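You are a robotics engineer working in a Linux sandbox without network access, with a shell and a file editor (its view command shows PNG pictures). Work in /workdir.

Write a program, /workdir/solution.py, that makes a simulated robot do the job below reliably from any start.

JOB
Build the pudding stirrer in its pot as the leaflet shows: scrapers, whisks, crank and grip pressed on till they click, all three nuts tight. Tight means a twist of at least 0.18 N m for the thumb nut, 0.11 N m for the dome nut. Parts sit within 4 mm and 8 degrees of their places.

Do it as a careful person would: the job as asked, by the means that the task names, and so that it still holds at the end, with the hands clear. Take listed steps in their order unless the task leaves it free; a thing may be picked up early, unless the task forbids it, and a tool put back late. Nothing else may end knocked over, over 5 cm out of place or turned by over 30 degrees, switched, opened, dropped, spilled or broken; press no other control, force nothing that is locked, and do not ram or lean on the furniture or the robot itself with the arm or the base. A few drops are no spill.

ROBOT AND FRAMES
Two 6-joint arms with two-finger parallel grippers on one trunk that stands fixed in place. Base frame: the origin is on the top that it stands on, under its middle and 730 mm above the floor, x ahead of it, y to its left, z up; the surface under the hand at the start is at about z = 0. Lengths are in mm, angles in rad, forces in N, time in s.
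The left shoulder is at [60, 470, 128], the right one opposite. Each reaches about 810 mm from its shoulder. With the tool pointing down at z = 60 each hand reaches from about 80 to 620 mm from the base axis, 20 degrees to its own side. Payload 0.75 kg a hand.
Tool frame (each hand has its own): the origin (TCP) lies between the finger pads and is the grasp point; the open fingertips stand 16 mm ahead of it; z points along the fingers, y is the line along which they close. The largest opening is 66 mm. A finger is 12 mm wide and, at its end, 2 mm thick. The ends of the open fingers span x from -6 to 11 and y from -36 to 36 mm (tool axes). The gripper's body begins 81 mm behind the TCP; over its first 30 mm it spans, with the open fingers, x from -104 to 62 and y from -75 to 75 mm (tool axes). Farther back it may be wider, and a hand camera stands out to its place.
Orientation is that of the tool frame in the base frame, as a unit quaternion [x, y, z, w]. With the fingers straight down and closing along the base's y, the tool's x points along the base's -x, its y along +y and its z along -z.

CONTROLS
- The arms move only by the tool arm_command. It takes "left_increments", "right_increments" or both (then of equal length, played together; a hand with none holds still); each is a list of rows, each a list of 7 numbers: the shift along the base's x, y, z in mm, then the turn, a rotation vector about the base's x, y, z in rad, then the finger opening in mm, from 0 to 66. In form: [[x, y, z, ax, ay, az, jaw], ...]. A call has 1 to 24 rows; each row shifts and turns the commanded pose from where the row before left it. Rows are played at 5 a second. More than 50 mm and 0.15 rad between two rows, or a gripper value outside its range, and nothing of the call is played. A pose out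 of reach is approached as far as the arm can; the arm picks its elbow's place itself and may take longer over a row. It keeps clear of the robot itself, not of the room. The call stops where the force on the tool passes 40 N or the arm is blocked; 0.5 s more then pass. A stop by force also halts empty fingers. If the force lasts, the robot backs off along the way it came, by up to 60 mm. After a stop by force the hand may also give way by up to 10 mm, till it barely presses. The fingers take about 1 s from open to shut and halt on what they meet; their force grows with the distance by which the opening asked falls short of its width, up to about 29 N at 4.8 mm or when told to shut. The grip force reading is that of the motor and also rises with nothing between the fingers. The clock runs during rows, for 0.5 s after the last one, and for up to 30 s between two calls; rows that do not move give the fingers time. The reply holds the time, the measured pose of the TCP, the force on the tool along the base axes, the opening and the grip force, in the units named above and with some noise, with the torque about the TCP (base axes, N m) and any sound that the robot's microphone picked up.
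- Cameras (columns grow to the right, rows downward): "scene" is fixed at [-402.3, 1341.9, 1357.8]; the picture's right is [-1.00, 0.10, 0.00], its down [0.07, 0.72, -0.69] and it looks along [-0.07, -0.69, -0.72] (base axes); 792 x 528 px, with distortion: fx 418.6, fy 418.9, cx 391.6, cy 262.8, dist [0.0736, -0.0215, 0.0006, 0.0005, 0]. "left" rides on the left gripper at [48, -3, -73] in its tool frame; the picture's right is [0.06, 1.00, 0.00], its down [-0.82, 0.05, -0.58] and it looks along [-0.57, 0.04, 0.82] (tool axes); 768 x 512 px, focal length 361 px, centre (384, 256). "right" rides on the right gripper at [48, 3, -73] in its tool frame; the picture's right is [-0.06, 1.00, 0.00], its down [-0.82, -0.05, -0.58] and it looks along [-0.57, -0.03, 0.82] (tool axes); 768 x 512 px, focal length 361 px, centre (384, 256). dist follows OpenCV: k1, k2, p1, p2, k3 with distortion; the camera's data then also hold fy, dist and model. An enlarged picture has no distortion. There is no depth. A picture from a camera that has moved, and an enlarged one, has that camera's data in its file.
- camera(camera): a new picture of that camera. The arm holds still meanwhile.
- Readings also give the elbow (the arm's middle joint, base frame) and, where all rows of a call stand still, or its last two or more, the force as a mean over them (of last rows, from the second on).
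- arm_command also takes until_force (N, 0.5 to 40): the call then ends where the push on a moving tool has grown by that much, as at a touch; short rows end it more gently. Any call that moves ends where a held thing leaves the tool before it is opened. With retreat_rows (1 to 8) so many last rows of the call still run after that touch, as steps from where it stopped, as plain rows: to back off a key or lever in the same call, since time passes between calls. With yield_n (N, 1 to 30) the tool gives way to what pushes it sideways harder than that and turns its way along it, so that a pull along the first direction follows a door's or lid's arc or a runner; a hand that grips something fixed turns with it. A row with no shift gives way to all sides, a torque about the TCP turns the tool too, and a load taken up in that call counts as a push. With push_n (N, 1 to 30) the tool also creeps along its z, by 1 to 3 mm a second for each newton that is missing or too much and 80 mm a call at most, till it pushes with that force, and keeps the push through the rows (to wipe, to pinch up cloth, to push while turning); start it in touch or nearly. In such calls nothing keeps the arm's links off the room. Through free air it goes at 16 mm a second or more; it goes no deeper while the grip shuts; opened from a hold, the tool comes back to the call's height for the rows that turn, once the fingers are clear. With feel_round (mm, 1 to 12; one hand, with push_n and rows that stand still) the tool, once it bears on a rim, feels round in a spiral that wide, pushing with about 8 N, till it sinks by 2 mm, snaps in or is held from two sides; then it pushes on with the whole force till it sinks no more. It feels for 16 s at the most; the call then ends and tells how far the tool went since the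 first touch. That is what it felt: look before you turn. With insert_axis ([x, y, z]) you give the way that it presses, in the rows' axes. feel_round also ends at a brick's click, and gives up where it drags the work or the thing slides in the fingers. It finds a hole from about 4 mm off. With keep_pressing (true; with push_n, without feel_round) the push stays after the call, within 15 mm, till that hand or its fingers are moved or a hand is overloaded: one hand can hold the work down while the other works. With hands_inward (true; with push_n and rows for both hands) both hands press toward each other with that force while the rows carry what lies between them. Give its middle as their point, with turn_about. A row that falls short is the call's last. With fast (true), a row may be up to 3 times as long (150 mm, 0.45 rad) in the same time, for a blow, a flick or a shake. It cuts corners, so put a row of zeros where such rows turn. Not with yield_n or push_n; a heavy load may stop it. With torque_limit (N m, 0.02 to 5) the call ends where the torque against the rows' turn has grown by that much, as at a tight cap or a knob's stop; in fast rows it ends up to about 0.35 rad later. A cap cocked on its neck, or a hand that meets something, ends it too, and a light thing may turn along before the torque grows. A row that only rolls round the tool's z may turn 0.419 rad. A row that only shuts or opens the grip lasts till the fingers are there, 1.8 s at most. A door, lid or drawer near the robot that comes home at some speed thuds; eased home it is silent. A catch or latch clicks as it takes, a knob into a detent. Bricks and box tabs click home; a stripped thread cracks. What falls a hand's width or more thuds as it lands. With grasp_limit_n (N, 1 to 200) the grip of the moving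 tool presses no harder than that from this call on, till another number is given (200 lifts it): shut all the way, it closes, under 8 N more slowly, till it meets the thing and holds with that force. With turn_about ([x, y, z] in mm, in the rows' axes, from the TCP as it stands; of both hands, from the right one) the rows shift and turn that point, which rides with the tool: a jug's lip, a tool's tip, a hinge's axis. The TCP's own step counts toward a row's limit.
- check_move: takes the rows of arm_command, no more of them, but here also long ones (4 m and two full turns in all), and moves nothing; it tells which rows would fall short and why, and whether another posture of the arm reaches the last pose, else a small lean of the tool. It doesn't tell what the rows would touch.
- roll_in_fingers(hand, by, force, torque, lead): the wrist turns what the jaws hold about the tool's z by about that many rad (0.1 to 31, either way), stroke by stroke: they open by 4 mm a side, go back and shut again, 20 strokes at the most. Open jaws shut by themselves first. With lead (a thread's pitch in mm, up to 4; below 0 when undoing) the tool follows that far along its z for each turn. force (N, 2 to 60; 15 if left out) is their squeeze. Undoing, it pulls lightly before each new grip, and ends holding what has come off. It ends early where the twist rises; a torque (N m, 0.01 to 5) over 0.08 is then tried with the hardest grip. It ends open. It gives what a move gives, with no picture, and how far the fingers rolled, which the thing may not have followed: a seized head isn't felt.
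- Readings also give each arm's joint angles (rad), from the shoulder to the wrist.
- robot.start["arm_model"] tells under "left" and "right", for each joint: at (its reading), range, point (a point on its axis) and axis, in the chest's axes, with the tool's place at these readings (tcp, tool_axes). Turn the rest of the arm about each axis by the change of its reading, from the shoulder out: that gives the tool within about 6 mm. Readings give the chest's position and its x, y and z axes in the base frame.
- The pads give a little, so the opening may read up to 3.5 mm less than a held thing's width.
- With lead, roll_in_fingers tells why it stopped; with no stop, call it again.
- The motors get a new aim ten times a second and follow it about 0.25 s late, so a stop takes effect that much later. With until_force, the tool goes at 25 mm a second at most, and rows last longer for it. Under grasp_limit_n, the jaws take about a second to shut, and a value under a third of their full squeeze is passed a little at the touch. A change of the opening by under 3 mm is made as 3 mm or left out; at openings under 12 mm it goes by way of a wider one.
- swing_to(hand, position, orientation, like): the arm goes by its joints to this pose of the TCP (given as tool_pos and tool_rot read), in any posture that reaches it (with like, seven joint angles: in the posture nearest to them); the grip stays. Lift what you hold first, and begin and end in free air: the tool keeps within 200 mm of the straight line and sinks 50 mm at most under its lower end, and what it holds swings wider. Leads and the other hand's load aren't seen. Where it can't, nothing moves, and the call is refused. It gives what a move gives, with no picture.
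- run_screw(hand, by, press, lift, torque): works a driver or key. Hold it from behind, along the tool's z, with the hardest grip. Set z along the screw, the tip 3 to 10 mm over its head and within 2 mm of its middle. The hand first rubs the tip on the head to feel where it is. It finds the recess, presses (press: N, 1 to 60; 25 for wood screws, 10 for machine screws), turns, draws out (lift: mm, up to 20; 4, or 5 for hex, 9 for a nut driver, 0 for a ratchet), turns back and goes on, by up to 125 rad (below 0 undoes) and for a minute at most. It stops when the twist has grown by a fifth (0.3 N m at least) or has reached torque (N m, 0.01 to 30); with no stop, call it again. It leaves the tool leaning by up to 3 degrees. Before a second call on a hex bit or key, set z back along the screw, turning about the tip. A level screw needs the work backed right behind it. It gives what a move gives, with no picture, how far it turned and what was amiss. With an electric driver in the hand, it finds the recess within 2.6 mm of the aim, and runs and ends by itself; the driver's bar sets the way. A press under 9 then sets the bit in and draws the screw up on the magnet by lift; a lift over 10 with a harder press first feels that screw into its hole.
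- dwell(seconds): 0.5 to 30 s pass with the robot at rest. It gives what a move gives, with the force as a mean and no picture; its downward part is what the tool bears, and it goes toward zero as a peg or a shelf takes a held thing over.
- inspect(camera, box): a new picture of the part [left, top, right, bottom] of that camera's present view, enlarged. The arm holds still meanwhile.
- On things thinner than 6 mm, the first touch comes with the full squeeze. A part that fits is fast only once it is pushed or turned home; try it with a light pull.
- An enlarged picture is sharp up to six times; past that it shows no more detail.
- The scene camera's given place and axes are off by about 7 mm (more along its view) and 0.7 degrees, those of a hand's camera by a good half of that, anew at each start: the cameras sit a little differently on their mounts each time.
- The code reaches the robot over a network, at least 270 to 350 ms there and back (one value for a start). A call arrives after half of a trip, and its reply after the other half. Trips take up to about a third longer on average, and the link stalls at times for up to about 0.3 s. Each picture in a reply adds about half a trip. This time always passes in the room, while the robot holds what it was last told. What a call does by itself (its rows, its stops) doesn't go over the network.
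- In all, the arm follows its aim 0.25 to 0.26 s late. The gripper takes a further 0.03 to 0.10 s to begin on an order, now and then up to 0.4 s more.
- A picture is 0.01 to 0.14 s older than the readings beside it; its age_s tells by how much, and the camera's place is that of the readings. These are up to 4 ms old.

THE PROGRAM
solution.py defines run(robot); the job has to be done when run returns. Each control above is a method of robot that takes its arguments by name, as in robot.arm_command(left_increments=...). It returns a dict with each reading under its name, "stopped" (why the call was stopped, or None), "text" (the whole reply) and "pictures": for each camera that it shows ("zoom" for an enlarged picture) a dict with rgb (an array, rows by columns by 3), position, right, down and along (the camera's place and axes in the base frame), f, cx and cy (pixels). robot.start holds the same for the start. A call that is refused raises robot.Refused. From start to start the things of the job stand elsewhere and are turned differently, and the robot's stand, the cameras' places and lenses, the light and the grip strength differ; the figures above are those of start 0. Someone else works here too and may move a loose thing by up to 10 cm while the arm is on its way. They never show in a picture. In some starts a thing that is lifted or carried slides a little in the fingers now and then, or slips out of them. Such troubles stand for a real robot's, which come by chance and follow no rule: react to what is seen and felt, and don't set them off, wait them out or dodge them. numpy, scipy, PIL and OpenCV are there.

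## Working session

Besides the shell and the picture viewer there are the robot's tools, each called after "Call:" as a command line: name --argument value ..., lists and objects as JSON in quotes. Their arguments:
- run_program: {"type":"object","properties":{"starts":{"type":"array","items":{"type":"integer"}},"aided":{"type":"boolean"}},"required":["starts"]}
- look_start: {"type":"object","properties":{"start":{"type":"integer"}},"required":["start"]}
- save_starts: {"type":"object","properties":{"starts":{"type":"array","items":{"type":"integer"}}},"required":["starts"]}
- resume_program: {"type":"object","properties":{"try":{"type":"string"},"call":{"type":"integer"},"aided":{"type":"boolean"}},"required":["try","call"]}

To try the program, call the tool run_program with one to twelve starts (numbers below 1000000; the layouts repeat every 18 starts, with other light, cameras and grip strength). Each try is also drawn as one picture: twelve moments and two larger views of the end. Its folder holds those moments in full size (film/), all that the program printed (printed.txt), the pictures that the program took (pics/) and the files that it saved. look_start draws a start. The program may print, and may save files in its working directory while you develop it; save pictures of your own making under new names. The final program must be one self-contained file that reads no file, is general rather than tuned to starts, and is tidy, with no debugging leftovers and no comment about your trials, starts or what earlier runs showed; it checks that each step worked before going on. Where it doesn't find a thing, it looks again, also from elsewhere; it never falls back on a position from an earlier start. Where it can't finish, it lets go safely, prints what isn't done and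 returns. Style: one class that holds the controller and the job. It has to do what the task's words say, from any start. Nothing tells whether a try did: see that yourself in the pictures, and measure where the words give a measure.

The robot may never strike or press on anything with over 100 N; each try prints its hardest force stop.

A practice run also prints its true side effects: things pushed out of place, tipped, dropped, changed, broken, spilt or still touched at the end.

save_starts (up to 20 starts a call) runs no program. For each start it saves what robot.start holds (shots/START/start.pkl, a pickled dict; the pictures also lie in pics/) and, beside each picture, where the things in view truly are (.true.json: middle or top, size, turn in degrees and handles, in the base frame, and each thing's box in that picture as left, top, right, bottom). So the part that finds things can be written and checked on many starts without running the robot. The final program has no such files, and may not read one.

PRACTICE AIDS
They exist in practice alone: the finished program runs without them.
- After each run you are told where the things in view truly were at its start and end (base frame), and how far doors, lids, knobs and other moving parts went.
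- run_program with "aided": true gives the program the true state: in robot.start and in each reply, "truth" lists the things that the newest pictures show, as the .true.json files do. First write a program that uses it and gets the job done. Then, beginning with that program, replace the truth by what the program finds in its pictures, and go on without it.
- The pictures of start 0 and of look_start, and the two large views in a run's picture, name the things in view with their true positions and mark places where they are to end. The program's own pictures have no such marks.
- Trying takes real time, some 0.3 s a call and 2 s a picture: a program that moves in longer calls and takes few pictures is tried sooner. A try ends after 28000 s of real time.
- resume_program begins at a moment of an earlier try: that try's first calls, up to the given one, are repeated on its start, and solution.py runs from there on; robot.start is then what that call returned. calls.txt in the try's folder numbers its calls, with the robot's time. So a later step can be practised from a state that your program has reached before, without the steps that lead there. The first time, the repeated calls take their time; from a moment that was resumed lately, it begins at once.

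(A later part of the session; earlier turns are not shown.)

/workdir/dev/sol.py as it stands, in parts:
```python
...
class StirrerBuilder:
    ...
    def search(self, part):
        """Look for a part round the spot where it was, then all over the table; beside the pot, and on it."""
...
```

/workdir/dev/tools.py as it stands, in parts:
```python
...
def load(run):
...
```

```bash
cd /workdir && sed -n 60,183p src/00_geometry.py; cat src/10_calibration.py
```

```text
def norm(vectors):
    return np.linalg.norm(vectors, axis=-1)


def unit(vectors):
    vectors = np.asarray(vectors, float)
    return vectors / np.maximum(norm(vectors), 1e-9)[..., None]


def wrap(angle, period=2 * np.pi):
    return (angle + period / 2) % period - period / 2


def heading(vector):
    return np.arctan2(vector[1], vector[0])


def angle_between(first, second):
    return np.arccos(np.clip(unit(first) @ unit(second), -1, 1))


def swing(first, second):
    """The least turn that takes one direction into another."""
    return turn(unit(np.cross(first, second)) * angle_between(first, second))


def about(point, motion):
    """A turn about a point instead of the origin."""
    return pose(point) @ motion @ pose(-np.asarray(point))


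def level(angle):
    """The level unit vector with this heading."""
    return np.array([np.cos(angle), np.sin(angle), 0.0])


def tool_pose(position, yaw, lean=0.0):
    """A tool that points down, its camera looking toward yaw; lean lifts the fingers that way."""
    return pose(position) @ turn(yaw * Z) @ turn((np.pi - lean) * Y)


# ---------------------------------------------------------------- arms

HANDS = ("left", "right")
OTHER = {"left": "right", "right": "left"}
ELBOW_SET, UPPER_ARM, FOREARM, HAND_LENGTH = 59.55, 300.0, 300.0, 199.8
JOINT_LOW = np.array([-2.9, -1.7, 0.45, -2.8, 0.25, -2.93])
JOINT_HIGH = np.array([2.9, 1.14, 2.75, 2.8, 2.1, 2.93])
FRICTION_BAND = np.array([2.5, 12.0, 6.0, 2.5, 3.0, 2.5]) / 1000
WRIST_FRICTION = 0.09
JOINT_STIFFNESS = np.array([250, 480, 420, 100, 100, 20]) * 1000.0
PITCH_JOINTS = np.array([0, 1, 1, 0, 1, 0])
STROKE = np.array([8, 14, 18, -14, -24, 14]) / 1000
JOINT_STEP = np.array([0.08, 0.07, 0.09, 0.14, 0.14, 0.14])
SHOULDER = np.eye(6)[1]
OPEN, FREE_AIR = 66.0, 22.0
PICTURE, FOCAL = np.array([768, 512]), 361.4


def chain(side, joints):
    """The tool's pose from the shoulder, and each joint's point and axis."""
    links = ((0, 0, 0), (0, 0, 0), (ELBOW_SET, 0, UPPER_ARM), (0, 0, FOREARM), (0, 0, 0), (0, 0, 0))
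    axes = (-side * Z, Y, Y, -side * Z, Y, -side * Z)
    frame, lines = np.eye(4), []
    for link, axis, angle in zip(links, axes, joints):
        frame = frame @ nudge((*link, *axis * angle))
        lines.append((frame[:3, 3], frame[:3, :3] @ axis))
    return frame @ shift(z=HAND_LENGTH), np.array(lines)


def jacobian(side, joints, point=None):
    """How a point that rides on the tool shifts, and how the tool turns, with each joint."""
    tool, lines = chain(side, joints)
    point = tool[:3, 3] if point is None else apply(tool, point)
    return np.vstack([np.cross(lines[:, 1], point - lines[:, 0]).T, lines[:, 1].T])


def solve_chain(side, tool):
    """The elbow-up joint angles for a tool pose from the shoulder; None beyond reach."""
    wrist = tool[:3, 3] - HAND_LENGTH * tool[:3, 2]
    reach, upper, bend = norm(wrist), np.hypot(ELBOW_SET, UPPER_ARM), np.arctan2(ELBOW_SET, UPPER_ARM)
    cosine = (reach ** 2 - upper ** 2 - FOREARM ** 2) / (2 * upper * FOREARM)
    if abs(cosine) > 1:
        return None
    elbow = np.arccos(cosine)
    shoulder = (np.arctan2(norm(wrist[:2]), wrist[2]) - bend
                - np.arctan2(FOREARM * np.sin(elbow), upper + FOREARM * cosine))
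    waist = heading(wrist)
    rest = (turn(waist * Z) @ turn((shoulder + elbow + bend) * Y))[:3, :3].T @ tool[:3, :3]
    return np.array([-side * waist, shoulder, elbow + bend, -side * heading(rest[:, 2]),
                     np.arccos(np.clip(rest[2, 2], -1, 1)), -side * np.arctan2(rest[2, 1], -rest[2, 0])])


def true_tool(arm, joints):
    """Where the tool really is when the motors read these angles."""
    return arm.base @ chain(arm.side, joints + arm.offset)[0]


def read_tool(arm, joints):
    """Where the robot takes the tool to be when the motors read these angles."""
    return arm.shoulder @ chain(arm.side, joints)[0]


def joints_for(arm, tool):
    """The motor angles that really put the tool at a pose; None outside the joints' ranges."""
    joints = solve_chain(arm.side, inverse(arm.base) @ tool)
    if joints is None:
        return None
    both = np.array([joints, joints - arm.offset])
    return both[1] if (both > JOINT_LOW).all() and (both < JOINT_HIGH).all() else None


def easy(joints):
    """Whether there is a posture, and it is neither at full stretch nor bent or wound up at the wrist."""
    return joints is not None and joints[2] > 0.6 and joints[4] < 2.05 and abs(joints[5]) < 2.2


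def strain(joints):
    """How awkward a posture is: it grows near full stretch and near the joints' limits."""
    near = np.minimum(joints - JOINT_LOW, JOINT_HIGH - joints)
    return (np.maximum(1 - near / (0.5, 0.3, 0.55, 0.6, 0.15, 0.7), 0) ** 2).sum() * 3 + 0.05 * abs(joints[5])


# ---------------------------------------------------------------- pictures

def lens(view):
    return np.array([[view.f, 0, view.centre[0]], [0, view.f, view.centre[1]], [0, 0, 1]])


def project(view, points):
    """Pixels of base-frame points."""
    local = apply(inverse(view.pose), points)
    return view.f * local[..., :2] / np.maximum(local[..., 2:], 1.0) + view.centre


def rays(view, pixels):
    """Base-frame directions through pixels."""
    flat = (np.asarray(pixels, float) - view.centre) / view.f
    return unit(np.concatenate([flat, np.ones_like(flat[..., :1])], -1) @ view.pose[:3, :3].T)


def onto_level(view, pixels, height):
    """Where the rays through pixels meet a level plane."""
    along, origin = rays(view, pixels), view.pose[:3, 3]
    return origin + along * ((height - origin[2]) / np.minimum(along[..., 2], -1e-3))[..., None]


def plane_to_pixels(view, plane):
    """The homography from a plane's x and y to a picture."""
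    return lens(view) @ (inverse(view.pose) @ plane)[:3, [0, 1, 3]]


# ---------------------------------------------------------------- calibration on the leaflet

def print_features(view, plane=None):
    """Features of a picture, taken from a square-on view of the plane where one is given."""
    grey = cv2.cvtColor(view.rgb, cv2.COLOR_RGB2GRAY)
    to_pixels = np.eye(3)
    if plane is not None:
        to_pixels = plane_to_pixels(view, plane) @ np.array([[0.7, 0, -280], [0, 0.7, -210], [0, 0, 1]])
        grey = cv2.warpPerspective(grey, to_pixels, (800, 600), flags=cv2.INTER_CUBIC | cv2.WARP_INVERSE_MAP)
    grey = cv2.convertScaleAbs(grey, alpha=200 / max(np.percentile(grey, 95), 20))
    keys, descriptors = cv2.SIFT_create(1000, contrastThreshold=0.02,
                                        enable_precise_upscale=True).detectAndCompute(grey, None)
    spots = np.array([key.pt for key in keys]).reshape(-1, 2)
    pixels = np.c_[spots, np.ones(len(spots))] @ to_pixels.T
    return SimpleNamespace(spots=spots, pixels=pixels[:, :2] / pixels[:, 2:], descriptors=descriptors)


def match_print(first, second, most=60):
    """Pixel pairs that show the same spots of one flat print in two pictures."""
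    none = np.zeros((0, 2)), np.zeros((0, 2))
    if min(len(first.spots), len(second.spots)) < 30:
        return none
    matches = cv2.BFMatcher().knnMatch(first.descriptors, second.descriptors, k=2)
    a, b = np.array([(best.queryIdx, best.trainIdx) for best, second_best in matches
                     if best.distance < 0.7 * second_best.distance], int).reshape(-1, 2).T
    moved = norm(first.pixels[a] - second.pixels[b]) > 3
    a, b = a[moved], b[moved]
    agree = cv2.findHomography(first.spots[a], second.spots[b], cv2.RANSAC, 1.2)[1] if len(a) >= 25 else None
    if agree is None or agree.sum() < 25:
        return none
    kept = np.random.default_rng(0).permutation(np.flatnonzero(agree))[:most]
    return first.pixels[a[kept]], second.pixels[b[kept]]


def locate_print(first, second):
    """The plane of the print that two pictures share, its z pointing away from them; or None."""
    a, b = match_print(print_features(first), print_features(second), 400)
    if len(a) < 40:
        return None
    cameras = [lens(view) @ inverse(view.pose)[:3] for view in (first, second)]
    points = cv2.triangulatePoints(*cameras, a.T, b.T)
    points = (points[:3] / points[3]).T
    middle = np.percentile(points, [5, 95], axis=0).mean(0)
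    normal = np.linalg.svd(points - points.mean(0), full_matrices=False)[2][2]
    normal *= np.sign(normal @ (middle - first.pose[:3, 3]))
    across = unit(np.cross(normal, Z))
    return pose(middle, np.c_[across, np.cross(normal, across), normal])


def told_joints(arm, camera, near):
    """The motor angles at which the robot tells this pose for an arm's camera, given angles near them."""
    camera = pose(camera[:3, 3] - arm.bias[:3]) @ turn(-arm.bias[3:]) @ pose(rotation=camera[:3, :3])
    joints = solve_chain(arm.side, inverse(arm.shoulder) @ camera @ inverse(arm.given_mount))
    return near if joints is None else near + wrap(joints - near)


def fit_mount(arm, views):
    """The poses told for a camera are off by a little in base axes: tells that bias and the mount that they imply."""
    scale, noise = np.array([3, 3, 3, 0.002, 0.002, 0.002] * 2), np.repeat([0.2, 0.0007], 3)

    def misfit(guess):
        bias, change = (guess * scale).reshape(2, 6)
        cameras = [(read_tool(arm, view.read) @ arm.given_mount @ nudge(change), view.told) for view in views]
        gaps = [np.r_[(told - camera)[:3, 3], rotation_between(camera, told)] - bias for camera, told in cameras]
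        return np.r_[(gaps / noise).ravel(), guess]

    bias, change = (least_squares(misfit, np.zeros(12), loss="soft_l1", f_scale=1.5).x * scale).reshape(2, 6)
    return bias, arm.given_mount @ nudge(change)


FINGER_LINES = np.array([[(8.62, 16.58), (-1.58, 16.66)], [(-1.58, 16.66), (-13.62, -15.95)],
                         [(8.62, 16.58), (17.95, -32.23)], [(2.21, -1.09), (-5.96, -23.28)],
                         [(2.21, -1.09), (7.42, -28.12)]])


def see_fingers(arm, views):
    """Where the tool's origin is in its camera's axes, by the edges of the open fingers, which all pictures share."""
    x, z = np.linspace(FINGER_LINES[:, 0], FINGER_LINES[:, 1], 30)[2:-2].reshape(-1, 2).T
    lines = np.vstack([np.c_[x, end * (OPEN / 2 + 0.105 * (16 - z)), z] for end in (1, -1)])
    slopes = [np.hypot(norm(cv2.Sobel(tones, -1, 1, 0)), norm(cv2.Sobel(tones, -1, 0, 1)))
              for tones in map(prepared, views)]
    shared = np.percentile(slopes, 25, axis=0).clip(max=1.5).astype(np.float32)
    camera, origin = SimpleNamespace(pose=arm.given_mount, f=views[0].f, centre=views[0].centre), np.zeros(3)
    for step, blur in ((1.2, 2.5), (0.12, 1.0)):
        guesses = origin + step * np.array(list(product(range(-11, 12), repeat=3)))
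        scores = sample(cv2.GaussianBlur(shared, (0, 0), blur), project(camera, lines + guesses[:, None])).mean(1)
        origin = guesses[scores.argmax()]
    return apply(inverse(arm.given_mount), origin)


ARM_PRIOR = np.r_[np.radians([2, 1, 1, 4, 2, 2.5]), [3] * 3, np.radians([0.4] * 3), [2] * 3, np.radians([0.15] * 3)]


def adjusted(arm, errors):
    """An arm with errors of its joints, its camera's mount and its base put in."""
    return SimpleNamespace(side=arm.side, offset=errors[:6], mount=arm.given_mount @ nudge(errors[6:12]),
                           base=arm.shoulder @ nudge(errors[12:]))


def fit_arms(arms, views, pairs, plane):
    """The arms' errors that make all pictures agree on the print and the fingers, and what misfit is left."""
    index = np.concatenate([np.tile([i, j], (len(a), 1)) for (i, j), (a, _) in pairs.items()])
    first, second = (np.concatenate([pair[k] for pair in pairs.values()]) for k in (0, 1))
    first = np.c_[first, np.ones(len(first))]
    scale = np.r_[ARM_PRIOR, ARM_PRIOR, 100, 0.3, 0.3]
    postures = [told_joints(arms[view.hand], view.told, view.read) for view in views]
    origins = {hand: see_fingers(arms[hand], [view for view in views if view.hand == hand]) for hand in HANDS}

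    def misfit(guess):
        errors = guess * scale
        models = {hand: adjusted(arms[hand], part) for hand, part in zip(HANDS, errors[:-3].reshape(2, -1))}
        sheet = plane @ nudge((0, 0, *errors[-3:], 0))
        maps = np.array([lens(view) @ (inverse(true_tool(models[view.hand], joints) @ models[view.hand].mount)
                                       @ sheet)[:3, [0, 1, 3]] for view, joints in zip(views, postures)])
        on_sheet = np.einsum("nij,nj->ni", np.linalg.inv(maps)[index[:, 0]], first)
        seen = np.einsum("nij,nj->ni", maps[index[:, 1]], on_sheet)
        return seen[:, :2] / seen[:, 2:] - second, [apply(models[hand].mount, origins[hand]) for hand in HANDS]

    def weighed(guess):
        on_print, at_fingers = misfit(guess)
        return np.r_[(on_print * weight[:, None]).ravel(), np.ravel(at_fingers) / 0.03, guess]

    guess, weight = np.zeros(len(scale)), np.full(len(first), 0.1)
    for tolerance in (8.0, 2.0, 0.8, 0.6):
        guess = least_squares(weighed, guess, method="lm", x_scale=1.0, xtol=1e-3, ftol=1e-3).x
        left = norm(misfit(guess)[0])
        weight = 0.7 / np.sqrt(1 + (left / tolerance) ** 2)
    return dict(zip(HANDS, (guess * scale)[:-3].reshape(2, -1))), np.median(left)
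```

```bash
cd /workdir && cat src/20_shapes.py | sed -n 1,98p; cat src/30_fitting.py; sed -n 1,163p src/35_finding.py; grep -n "onto_level" dev/*.py | head -3
```

```text
# ---------------------------------------------------------------- shapes

def circle(radius, height, at=(0, 0), count=None):
    angles = np.linspace(0, 2 * np.pi, count or int(np.clip(4 * radius, 16, 96)), endpoint=False)
    return np.c_[at[0] + radius * np.cos(angles), at[1] + radius * np.sin(angles), np.full(len(angles), height)]


def oblong(length, width, height, corner=0.0, at=(0, 0)):
    """The outline of a level rectangle, with rounded corners where a radius is given."""
    arc = np.linspace(0, np.pi / 2, 5) if corner else [0.0]
    return np.array([np.array([at[0] + x * (length / 2 - corner), at[1] + y * (width / 2 - corner), height])
                     + corner * level(angle + quarter * np.pi / 2)
                     for quarter, (x, y) in enumerate(((1, 1), (-1, 1), (-1, -1), (1, -1))) for angle in arc])


def solid(*rings, drawn=True):
    """A convex solid from level outlines, lowest first: its planes, and its edges with their two faces."""
    rings = np.array(rings, float)
    following = np.roll(rings, -1, 1)
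    sides = unit(np.cross((following - rings)[:-1] + (following - rings)[1:], rings[1:] - rings[:-1]))
    faces = np.concatenate([np.broadcast_to(-Z, sides[:1].shape), sides, np.broadcast_to(Z, sides[:1].shape)])
    edges = np.concatenate([np.stack([rings, following, faces[:-1], faces[1:]], 2),
                            np.stack([rings[:-1], rings[1:], np.roll(sides, 1, 1), sides], 2)]).reshape(-1, 4, 3)
    normals = np.vstack([-Z, Z, sides.reshape(-1, 3)])
    planes = np.c_[normals, (normals @ rings.reshape(-1, 3).T).max(1)]
    return SimpleNamespace(planes=[planes], edges=edges if drawn else edges[:0], corners=rings.reshape(-1, 3))


def lathe(*profile, at=(0, 0), drawn=True):
    """A round solid from pairs of radius and height."""
    count = len(circle(max(radius for radius, _ in profile), 0))
    return solid(*[circle(radius, height, at, count) for radius, height in profile], drawn=drawn)


def block(length, width, low, high, corner=0.0, at=(0, 0), bevel=0.0, drawn=True):
    """A box; with a bevel, its upper and lower edges are rounded."""
    steps = [(bevel * (1 - np.sin(angle)), bevel * (1 - np.cos(angle))) for angle in np.linspace(0, np.pi / 2, 5)]
    steps = steps if bevel else [(0, 0)]
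    levels = [(inset, low + rise) for inset, rise in steps] + [(inset, high - rise) for inset, rise in steps[::-1]]
    return solid(*[oblong(length - 2 * inset, width - 2 * inset, height, corner and max(corner - inset, 0.05), at)
                   for inset, height in levels], drawn=drawn)


def mark(outline, normal):
    """A closed line on a face, such as the mouth of a hole."""
    outline = np.array(outline, float)
    normals = np.broadcast_to(normal, outline.shape)
    return SimpleNamespace(planes=[], corners=outline,
                           edges=np.stack([outline, np.roll(outline, -1, 0), normals, normals], 1))


def shape(*pieces, spacing=1.5):
    """Solids and marks joined into one body, with points spread along all edges."""
    edges = np.concatenate([piece.edges for piece in pieces])
    lengths = norm(edges[:, 1] - edges[:, 0])
    counts = np.maximum(np.round(lengths / spacing), 1).astype(int)
    owner = np.repeat(np.arange(len(edges)), counts)
    share = (np.arange(len(owner)) - (np.cumsum(counts) - counts)[owner] + 0.5) / counts[owner]
    start, end, normals = edges[owner, 0], edges[owner, 1], edges[owner, 2:]
    bend = (normals[:, 0] * normals[:, 1]).sum(1)
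    planes = [planes for piece in pieces for planes in piece.planes]
    corners = np.vstack([piece.corners for piece in pieces])
    middle, points = (corners.min(0) + corners.max(0)) / 2, start + share[:, None] * (end - start)
    hull = points[np.unique(np.round(points / (2 * spacing)), axis=0, return_index=True)[1]]
    return SimpleNamespace(points=points, tangents=unit(end - start), normals=normals, hull=hull,
                           low=corners.min(0), high=corners.max(0),
                           lengths=(lengths / counts)[owner], sharp=(bend < 0.89) | (bend > 1 - 1e-9),
                           planes=np.vstack(planes), firsts=np.cumsum([0] + [len(each) for each in planes[:-1]]),
                           corners=corners, middle=middle, radius=norm(corners - middle).max(),
                           edges=edges, owner=owner, share=share)


def moved(body, place):
    """A body as a piece of a larger shape, in which it lies at this place."""
    rotation = place[:3, :3].T
    normals = body.planes[:, :3] @ rotation
    planes = np.c_[normals, body.planes[:, 3] + normals @ place[:3, 3]]
    return SimpleNamespace(planes=np.split(planes, body.firsts[1:]), corners=apply(place, body.corners),
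                           edges=np.concatenate([apply(place, body.edges[:, :2]), body.edges[:, 2:] @ rotation], 1))


def depth_inside(body, points):
    """How deep points, given in the body's own frame, lie inside it; below 0 they are outside."""
    beyond = points @ body.planes[:, :3].T - body.planes[:, 3]
    return -np.maximum.reduceat(beyond, body.firsts, 1).min(1)


def hidden_by(body, points, eye):
    """Which points the body hides from an eye; all in the body's own frame."""
    normals = body.planes[:, :3].astype(np.float32).T
    beyond = points.astype(np.float32) @ normals - (body.planes[:, 3] - 0.05).astype(np.float32)
    slope = (eye - points).astype(np.float32) @ normals
    crossing = -beyond / np.where(np.abs(slope) < 1e-6, np.float32(1e-6), slope)
    enters = np.maximum.reduceat(np.where(slope <= -1e-6, crossing, 0), body.firsts, 1)
    leaves = np.minimum.reduceat(np.where(slope > -1e-6, crossing, 1), body.firsts, 1)
    return (np.maximum(enters, 0) < np.minimum(leaves, 1)).any(1)


# ---------------------------------------------------------------- fitting shapes to pictures

# How far a pose may be off: three shifts, then three turns.
LOOSE, STANDING = (20, 20, 20, 0.5, 0.5, 0.5), (10, 10, 1.5, 0.015, 0.015, 0.2)
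UNMOVED, THREADED = (1, 1, 1, 0.02, 0.02, 0.02), (2, 2, 1, 0.005, 0.005, 0.001)
HELD, STILL = (2.5, 1.2, 1.5, 0.02, 0.12, 0.06), (0.1, 0.1, 0.1, 0.002, 0.002, 0.002)
RESTING, SLIPPED = (10, 10, 4, 0.2, 0.2, 0.2), (3, 2, 3, 0.15, 0.25, 0.1)
LIKELY, SURE = 0.38, 0.55


def prepared(view):
    """The picture as smoothed log brightness, and the edge strength that stands out from its grain."""
    if not hasattr(view, "tones"):
        view.tones = cv2.GaussianBlur(np.log(view.rgb.astype(np.float32) + 20), (0, 0), 1.0)
        view.grain = max(3.0 * np.median(norm(np.diff(view.tones[::4], axis=1))), 0.02)
    return view.tones


def sample(image, pixels):
    pixels = pixels.astype(np.float32)
    return cv2.remap(image, pixels[..., 0], pixels[..., 1], cv2.INTER_LINEAR, borderMode=cv2.BORDER_REPLICATE)


def seen_edges(body, place, view, others=(), most=350):
    """The edge points of a placed body that a picture shows, with their pixels and normals there."""
    eye = view.pose[:3, 3]
    own_eye = apply(inverse(place), eye)
    facing = np.einsum("nkj,nj->nk", body.normals, own_eye - body.points) > 0
    chosen = np.flatnonzero((facing[:, 0] != facing[:, 1]) | (facing[:, 0] & body.sharp))
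    pixels = project(view, apply(place, body.points[chosen]))
    chosen = chosen[((pixels > 3) & (pixels < PICTURE - 4)).all(1)]
    chosen = chosen[::len(chosen) // most + 1]
    for other, there in ((body, place), *others, *view.fingers):
        back = inverse(there)
        chosen = chosen[~hidden_by(other, apply(back @ place, body.points[chosen]), apply(back, eye))]
    points = apply(place, body.points[chosen])
    pixels = project(view, points)
    along = project(view, points + 0.1 * body.tangents[chosen] @ place[:3, :3].T) - pixels
    scale = view.f / np.maximum(apply(inverse(view.pose), points)[:, 2], 1.0)
    return SimpleNamespace(points=points, pixels=pixels, normals=unit(along)[:, ::-1] * (1, -1), scale=scale,
                           weights=body.lengths[chosen] * norm(along) / (0.1 * scale), chosen=chosen)


def edge_candidates(view, edges, span):
    """Offsets and strengths of the picture's edges across each edge point."""
    steps = np.arange(-span, span + 1.0)
    across = edges.pixels[:, None] + steps[:, None] * edges.normals[:, None]
    aside = edges.normals[:, None, ::-1] * (2.0, -2.0)
    profile = sum(sample(prepared(view), across + side * aside) for side in (-1, 0, 1)) / 3
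    slope = norm(profile[:, 2:] - profile[:, :-2]) / 2
    before, here, after = slope[:, :-2], slope[:, 1:-1], slope[:, 2:]
    peak = (here > before) & (here >= after)
    offsets = steps[2:-2] + peak * 0.5 * (after - before) / np.maximum(2 * here - before - after, 1e-9)
    return offsets, peak * here ** 2 / (here ** 2 + view.grain ** 2)


def fit_shape(body, place, views, others=(), reach=3.0, play=LOOSE, axes=None):
    """Refine a pose on the pictures' edges; returns it with the share of edges that agree.

    play is how far the pose is expected to be off, along and about the given axes. Each
    picture may also slide a little, for what the calibration leaves over.
    """
    axes = np.eye(3) if axes is None else axes[:3, :3]
    stiffness = np.r_[1 / np.array(play, float) ** 2, np.full(2 * len(views), 1 / 0.25 ** 2)]
    total, score = np.zeros(len(stiffness)), 0.0
    for width in [reach / 1.8 ** k for k in range(9) if reach / 1.8 ** k > 0.3] + [0.22, 0.18]:
        middle, blocks = apply(place, body.middle), []
        for k, view in enumerate(views):
            edges = seen_edges(body, place, view, others)
            if len(edges.points) < 5:
                continue
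            sight = edges.points - view.pose[:3, 3]
            normal = unit(np.cross(sight, edges.normals[:, ::-1] * (1, -1) @ view.pose[:3, :2].T))
            normal *= np.sign((normal * (edges.normals @ view.pose[:3, :2].T)).sum(1))[:, None]
            per_mm = ((project(view, edges.points + 0.1 * normal) - edges.pixels) * edges.normals).sum(1) / 0.1
            spread = np.maximum(width, 0.9 / per_mm)
            offsets, strengths = edge_candidates(view, edges, int(np.median(per_mm * (2.5 * spread + 0.6))) + 3)
            rows = np.zeros((len(normal), len(total)))
            rows[:, :6] = np.c_[normal @ axes, np.cross(edges.points - middle, normal) @ axes]
            rows[:, 6 + 2 * k:8 + 2 * k] = edges.normals
            blocks.append((rows, offsets / per_mm[:, None], strengths, spread, edges.weights / edges.weights.sum()))
        if not blocks:
            return place, 0.0
        total_before, step = np.r_[total[:6], np.zeros(len(total) - 6)], np.r_[np.zeros(6), total[6:]]
        for _ in range(4):
            system, pull, scores = np.diag(stiffness), -stiffness * total_before, []
            for rows, offsets, strengths, spread, weights in blocks:
                likely = strengths * np.exp(-0.5 * ((offsets - (rows @ step)[:, None]) / spread[:, None]) ** 2)
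                best = likely.argmax(1)[:, None]
                likely, offset = (np.take_along_axis(values, best, 1)[:, 0] for values in (likely, offsets))
                weight = 40 * weights * likely / (likely + 0.25) / spread ** 2
                system, pull = system + rows.T @ (rows * weight[:, None]), pull + rows.T @ (weight * offset)
                scores.append(weights @ likely)
            step, score = np.linalg.solve(system, pull), np.sum(scores) / len(views)
        total = total_before + step
        place = pose(axes @ step[:3]) @ about(middle, turn(axes @ step[3:6])) @ place
    return place, score


# ---------------------------------------------------------------- finding shapes

CELL, LAYER, LAYERS = 2.5, 5.0, 28
BRIDGE_STAND = 18


def shown(view, points, screens, margin=25):
    """Which points a picture shows from steeply above, past the fingers and other screening bodies."""
    eye, pixels = view.pose[:3, 3], project(view, points)
    seen = ((pixels > margin) & (pixels < PICTURE - margin)).all(1) & (unit(eye - points)[:, 2] > 0.72)
    for body, place in (*view.fingers, *screens):
        back = inverse(place)
        seen[seen] = ~hidden_by(body, apply(back, points[seen]), apply(back, eye))
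    return seen


def crests(tones, grain, spread):
    """A picture's edges, blurred a little. Each is a complex number: its strength, and twice the angle of its normal."""
    edges = ((cv2.Sobel(tones, -1, 1, 0, scale=1 / 8) + 1j * cv2.Sobel(tones, -1, 0, 1, scale=1 / 8)) ** 2).sum(2)
    strength, angle = np.abs(edges), np.angle(edges) / 2
    here, across = np.dstack(np.indices(edges.shape)[::-1]), np.dstack([np.cos(angle), np.sin(angle)])
    edges *= (strength > sample(strength, here + across)) & (strength > sample(strength, here - across))
    return ndimage.gaussian_filter(2.2 * spread * edges / (strength + grain ** 2), spread)


def tints(view, pixels):
    """By how much some pixels are lighter than their surroundings, as logarithms of red, green and blue."""
    step = round(4 * view.f / FOCAL)
    if not hasattr(view, "around"):
        coarse = np.ascontiguousarray(view.rgb[step // 2::step, step // 2::step])
        view.around = cv2.medianBlur(coarse, 21).astype(np.float32)
    here = np.maximum(np.exp(sample(prepared(view), pixels)) - 20, 0)
    return np.log((here + 4) / (sample(view.around, pixels / step - 0.5) + 4))


def laid_flat(view, screens):
    """A picture laid flat on the table round the spot under the camera: its weight there, its edges and its tints."""
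    half, eye = 160, view.pose[:3, 3]
    plane = pose((*(eye[:2] - half * CELL), 0)) @ np.diag([CELL / 2, CELL / 2, 1, 1])
    pixels = project(view, apply(plane, np.mgrid[:4 * half, :4 * half, :1].T[0])).clip(-9, 999)
    coarse = apply(plane, np.mgrid[:half // 2, :half // 2, :1].T.reshape(-1, 3) * 8 + (3, 3, 12))
    seen = ndimage.binary_erosion(shown(view, coarse, screens, 3).reshape(half // 2, -1))
    weight = (seen * unit(eye - coarse)[:, 2].reshape(seen.shape) ** 4).repeat(4, 0).repeat(4, 1).astype(np.float32)
    edges = crests(sample(prepared(view), pixels), 1.5 * view.grain, 1.4)[::2, ::2]
    edges -= ndimage.gaussian_filter(edges * weight, 7) / (ndimage.gaussian_filter(weight, 7) + 0.001)
    return np.dstack([np.ones_like(weight), edges.real, edges.imag, tints(view, pixels[::2, ::2])]) * weight[..., None]


def evidence(views, spots, screens):
    """The level edges and the tints that pictures agree on round some spots, in fiftieths, for each layer of height."""
    low = spots[:, :2].min(0) - 40
    size = np.ceil((spots[:, :2].max(0) + 40 - low) / CELL).astype(int)
    flats, layers = [laid_flat(view, screens) for view in views], []
    for layer in range(LAYERS):
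        sums = np.zeros((size[1], size[0], 6), np.float32)
        for flat, eye in zip(flats, (view.pose[:3, 3] for view in views)):
            scale = eye[2] / (eye[2] - layer * LAYER)
            warp = np.c_[scale * np.eye(2), scale * (low - eye[:2]) / CELL + len(flat) / 2]
            sums += cv2.warpAffine(flat, warp, tuple(size), flags=cv2.INTER_LINEAR | cv2.WARP_INVERSE_MAP)
        layers.append(np.round(50 * sums[..., 1:] / (sums[..., :1] + 0.15)).clip(-127, 127).astype(np.int8))
    return SimpleNamespace(low=low, views=views, screens=screens, layers=layers)


def stencil(body, rest):
    """Evenly spread points on the edges that a resting body shows from above, and the headings of their normals."""
    view = SimpleNamespace(pose=shift(z=1500) @ turn(np.pi * X), f=1500.0, centre=PICTURE / 2, fingers=[])
    edges = seen_edges(body, rest, view, most=2000)
    order = np.argsort(np.arctan2(*edges.points[:, :2].T))
    shares = np.cumsum(edges.weights[order])
    count = int(np.clip(shares[-1] / 4, 30, 90))
    chosen = order[np.searchsorted(shares, (np.arange(count) + 0.5) / count * shares[-1])]
    return edges.points[chosen], -np.arctan2(edges.normals[chosen, 1], edges.normals[chosen, 0])


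@lru_cache(maxsize=None)
def core(kind):
    """Some points well inside a part."""
    body = BODIES[kind]
    points = np.random.default_rng(0).uniform(body.low, body.high, (3000, 3))
    return points[np.argsort(-np.minimum(depth_inside(body, points), 2.5), kind="stable")[:24]]


def rests(kind, supports):
    """The ways in which a part can lie with its middle over the origin: pairs of a pose and the yaws to turn it by."""
    body, symmetry = BULKS[kind], KINDS[kind].symmetry if kind in KINDS else 2
    heights = {0} if kind == "pot" else {round(support.high[2]) for support, _ in supports}
    for tilt, height in product(LOOKS[kind].tilts, sorted(heights | {BRIDGE_STAND * (kind == "bridge")})):
        period = 2 * np.pi if tilt % 180 else symmetry and 2 * np.pi / symmetry
        for roll in (0, np.pi / 2) if symmetry and tilt % 180 else (0,):
            tilted = turn(np.radians(tilt) * X) @ turn(roll * Z)
            yield (shift(*-apply(tilted, body.middle)[:2], height - apply(tilted, body.corners)[:, 2].min()) @ tilted,
                   np.linspace(0, period, int(period * body.radius / 5.5) + 1, endpoint=False))


def matches(field, kind, supports):
    """The poses of a part that agree best with the evidence, best first."""
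    body, tint = BODIES[kind], LOOKS[kind].tint
    pad, (rows, columns) = int(body.radius / CELL) + 2, field.layers[0].shape[:2]

    @lru_cache(maxsize=None)
    def votes(layer, sector):
        values = (0.4 * np.clip(field.layers[layer][..., 2:] @ tint, -25, 50) if sector is None
                  else field.layers[layer][..., :2] @ np.float32(level(np.pi * sector / 6)[:2]))
        return np.pad(np.round(values).clip(-127, 127).astype(np.int8), pad)

    def mean_vote(points, sectors):
        total = np.zeros((rows, columns), np.int16)
        for (x, y, z), sector in zip(np.round(points / (CELL, CELL, LAYER)).astype(int), sectors):
            total += votes(min(z, LAYERS - 1), sector)[pad + y:pad + y + rows, pad + x:pad + x + columns]
        return total / np.float32(len(points))

    best, which, places = np.zeros((rows, columns)), np.zeros((rows, columns), int), []
    for rest, yaws in rests(kind, supports):
        outline, normals = stencil(body, rest)
        for yaw in yaws:
            score = (mean_vote(apply(turn(yaw * Z), outline), np.round((normals + yaw) * 12 / np.pi).astype(int) % 12)
                     + mean_vote(apply(turn(yaw * Z) @ rest, core(kind)), [None] * len(core(kind))))
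            which[score > best] = len(places)
            best = np.maximum(best, score)
            places.append(turn(yaw * Z) @ rest)
    peaks = np.argwhere((best == ndimage.maximum_filter(best, 11)) & (best > 0))
    return [shift(*field.low + CELL * np.array([column, row])) @ places[which[row, column]]
            for row, column in peaks[np.argsort(-best[tuple(peaks.T)])[:100]]]


def sweep(body, guesses, views, others=()):
    """The best few of many guesses at a pose, each shifted sideways to where the pictures' edges agree most."""
    middles = np.array([apply(guess, body.middle) for guess in guesses])
    spot, steps = middles.mean(0), np.array(list(product(np.arange(-14, 15, 2), np.arange(-14, 15, 2), [0])))
    maps, offsets, found, best = [], [], [], []
    for view in views:
        scale, centre = view.f / norm(spot - view.pose[:3, 3]), project(view, spot)
        span, step = 1.5 * (body.radius + norm(middles - spot).max() + 15) * scale, max(scale / 2, 1.0)
        window = centre + np.mgrid[-span:span:step, -span:span:step].T
        edges = crests(sample(prepared(view), window), view.grain * step ** 0.5, max(1.2 * scale / step, 1.2))
        edges *= ((window >= 0) & (window < PICTURE)).all(2)
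        maps.append((np.dstack([edges.real, edges.imag]), step))
        offsets.append(project(view, spot + steps) - centre - window[0, 0])
    for guess in guesses:
        scores = np.zeros(len(steps))
        for view, (picture, step), offset in zip(views, maps, offsets):
            edges = seen_edges(body, guess, view, others, most=int(np.clip(4 * body.radius, 120, 350)))
            if len(edges.points) > 4:
                angles = 2 * np.arctan2(*edges.normals.T[::-1])
                weights = np.c_[np.cos(angles), np.sin(angles)] * edges.weights[:, None] / edges.weights.sum()
                scores += np.tensordot(sample(picture, (edges.pixels + offset[:, None]) / step), weights)
        found.append((scores.max(), pose(steps[scores.argmax()]) @ guess))
    for _, guess in sorted(found, key=lambda item: -item[0]):
        if len(best) < 4 and all(np.abs(guess - other)[:3, :3].max() > 8 / max(body.radius, 23) for other in best):
            best.append(guess)
    return best


def fit_standing(kind, body, place, views, others):
    """Fit an upright part, with all that rides on it; where that is in doubt, it may have been turned further."""
    fits = [fit_shape(body, place, views, others, 5.0, STANDING)]
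    if views and fits[0][1] < SURE:
        far = np.pi if kind == "crank" else 0.4 * bool(KINDS[kind].symmetry)
        turns = [place @ turn(yaw * Z) for yaw in np.arange(-far, far + 0.01, 2.5 / body.radius)]
        fits += [fit_shape(body, guess, views, others, 2.0, STANDING) for guess in sweep(body, turns, views, others)]
    return max(fits, key=lambda fit: fit[1])


dev/sol.py:202:def onto_level(view, pixels, height):
```

```bash
cd /workdir && python3 - <<'E'
import pickle,glob,collections,re
c=collections.Counter()
for f in sorted(glob.glob('runs/048_*/log.pkl')+glob.glob('runs/050_*/log.pkl')):
    fh=open(f,'rb'); hs=[]
    while True:
        try: n,kw,r,t=pickle.load(fh)
        except EOFError: break
        hs+=[l[7:] for l in r.get('text','').splitlines() if l.startswith('heard')]
    out=open(f.replace('log.pkl','out.txt')).read().splitlines()
    tw=[];cur=[]
    for l in out:
        m=re.search(r'roll \w+ 0.03 \w+ tw (\S+)',l)
        if m: cur.append(float(m[1]))
        if 'pull_tight' in l: tw.append(('T' if 'True' in l else 'F')+'%.2f/%.2f(%d)'%(*sorted(cur+[0])[-2:],len(cur))); cur=[]
    print(f[5:19],dict(collections.Counter(hs)),tw)
E
```

```text
048_start1000/ {'snap': 5} ['T0.34/0.34(30)', 'T0.42/0.43(13)']
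048_start1001/ {'snap': 6} ['T0.44/0.48(25)', 'T0.40/0.45(11)', 'T0.33/0.35(11)']
048_start1002/ {'snap': 6} ['T0.42/0.43(20)', 'T0.42/0.43(23)', 'T0.34/0.35(13)']
048_start1003/ {'snap': 6} ['T0.43/0.46(17)', 'T0.39/0.41(23)', 'T0.28/0.29(15)']
048_start1004/ {'snap': 6} ['T0.42/0.47(15)', 'T0.43/0.47(19)', 'T0.35/0.37(20)']
048_start1005/ {'snap': 6} ['T0.42/0.43(12)', 'F0.12/0.17(30)', 'T0.39/0.46(7)', 'T0.34/0.35(18)']
048_start202/l {'snap': 6} ['T0.39/0.41(17)', 'T0.40/0.40(11)', 'T0.29/0.34(8)']
048_start207/l {'snap': 6} ['T0.39/0.39(12)', 'T0.43/0.46(14)', 'T0.28/0.29(13)']
050_start1006/ {'snap': 6} ['T0.41/0.43(22)', 'T0.44/0.50(29)', 'T0.30/0.34(19)']
050_start1007/ {'snap': 6} ['T0.47/0.49(10)', 'T0.40/0.40(14)', 'T0.29/0.32(10)']
050_start1008/ {'snap': 6} ['T0.41/0.42(8)', 'T0.41/0.41(26)', 'T0.32/0.33(10)']
050_start1009/ {'snap': 5, 'thud, thud': 1} ['T0.40/0.40(8)', 'T0.41/0.44(14)']
050_start1010/ {'snap': 6} ['T0.38/0.38(30)', 'T0.43/0.45(24)', 'T0.28/0.33(13)']
050_start1011/ {'snap': 6} ['T0.46/0.50(11)', 'T0.40/0.40(26)', 'T0.28/0.28(16)']
050_start1012/ {'snap': 6} ['T0.40/0.40(10)', 'T0.39/0.45(22)', 'T0.32/0.35(9)']
050_start1013/ {'snap': 6} ['T0.46/0.47(17)', 'T0.41/0.44(25)', 'T0.29/0.33(10)']
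```

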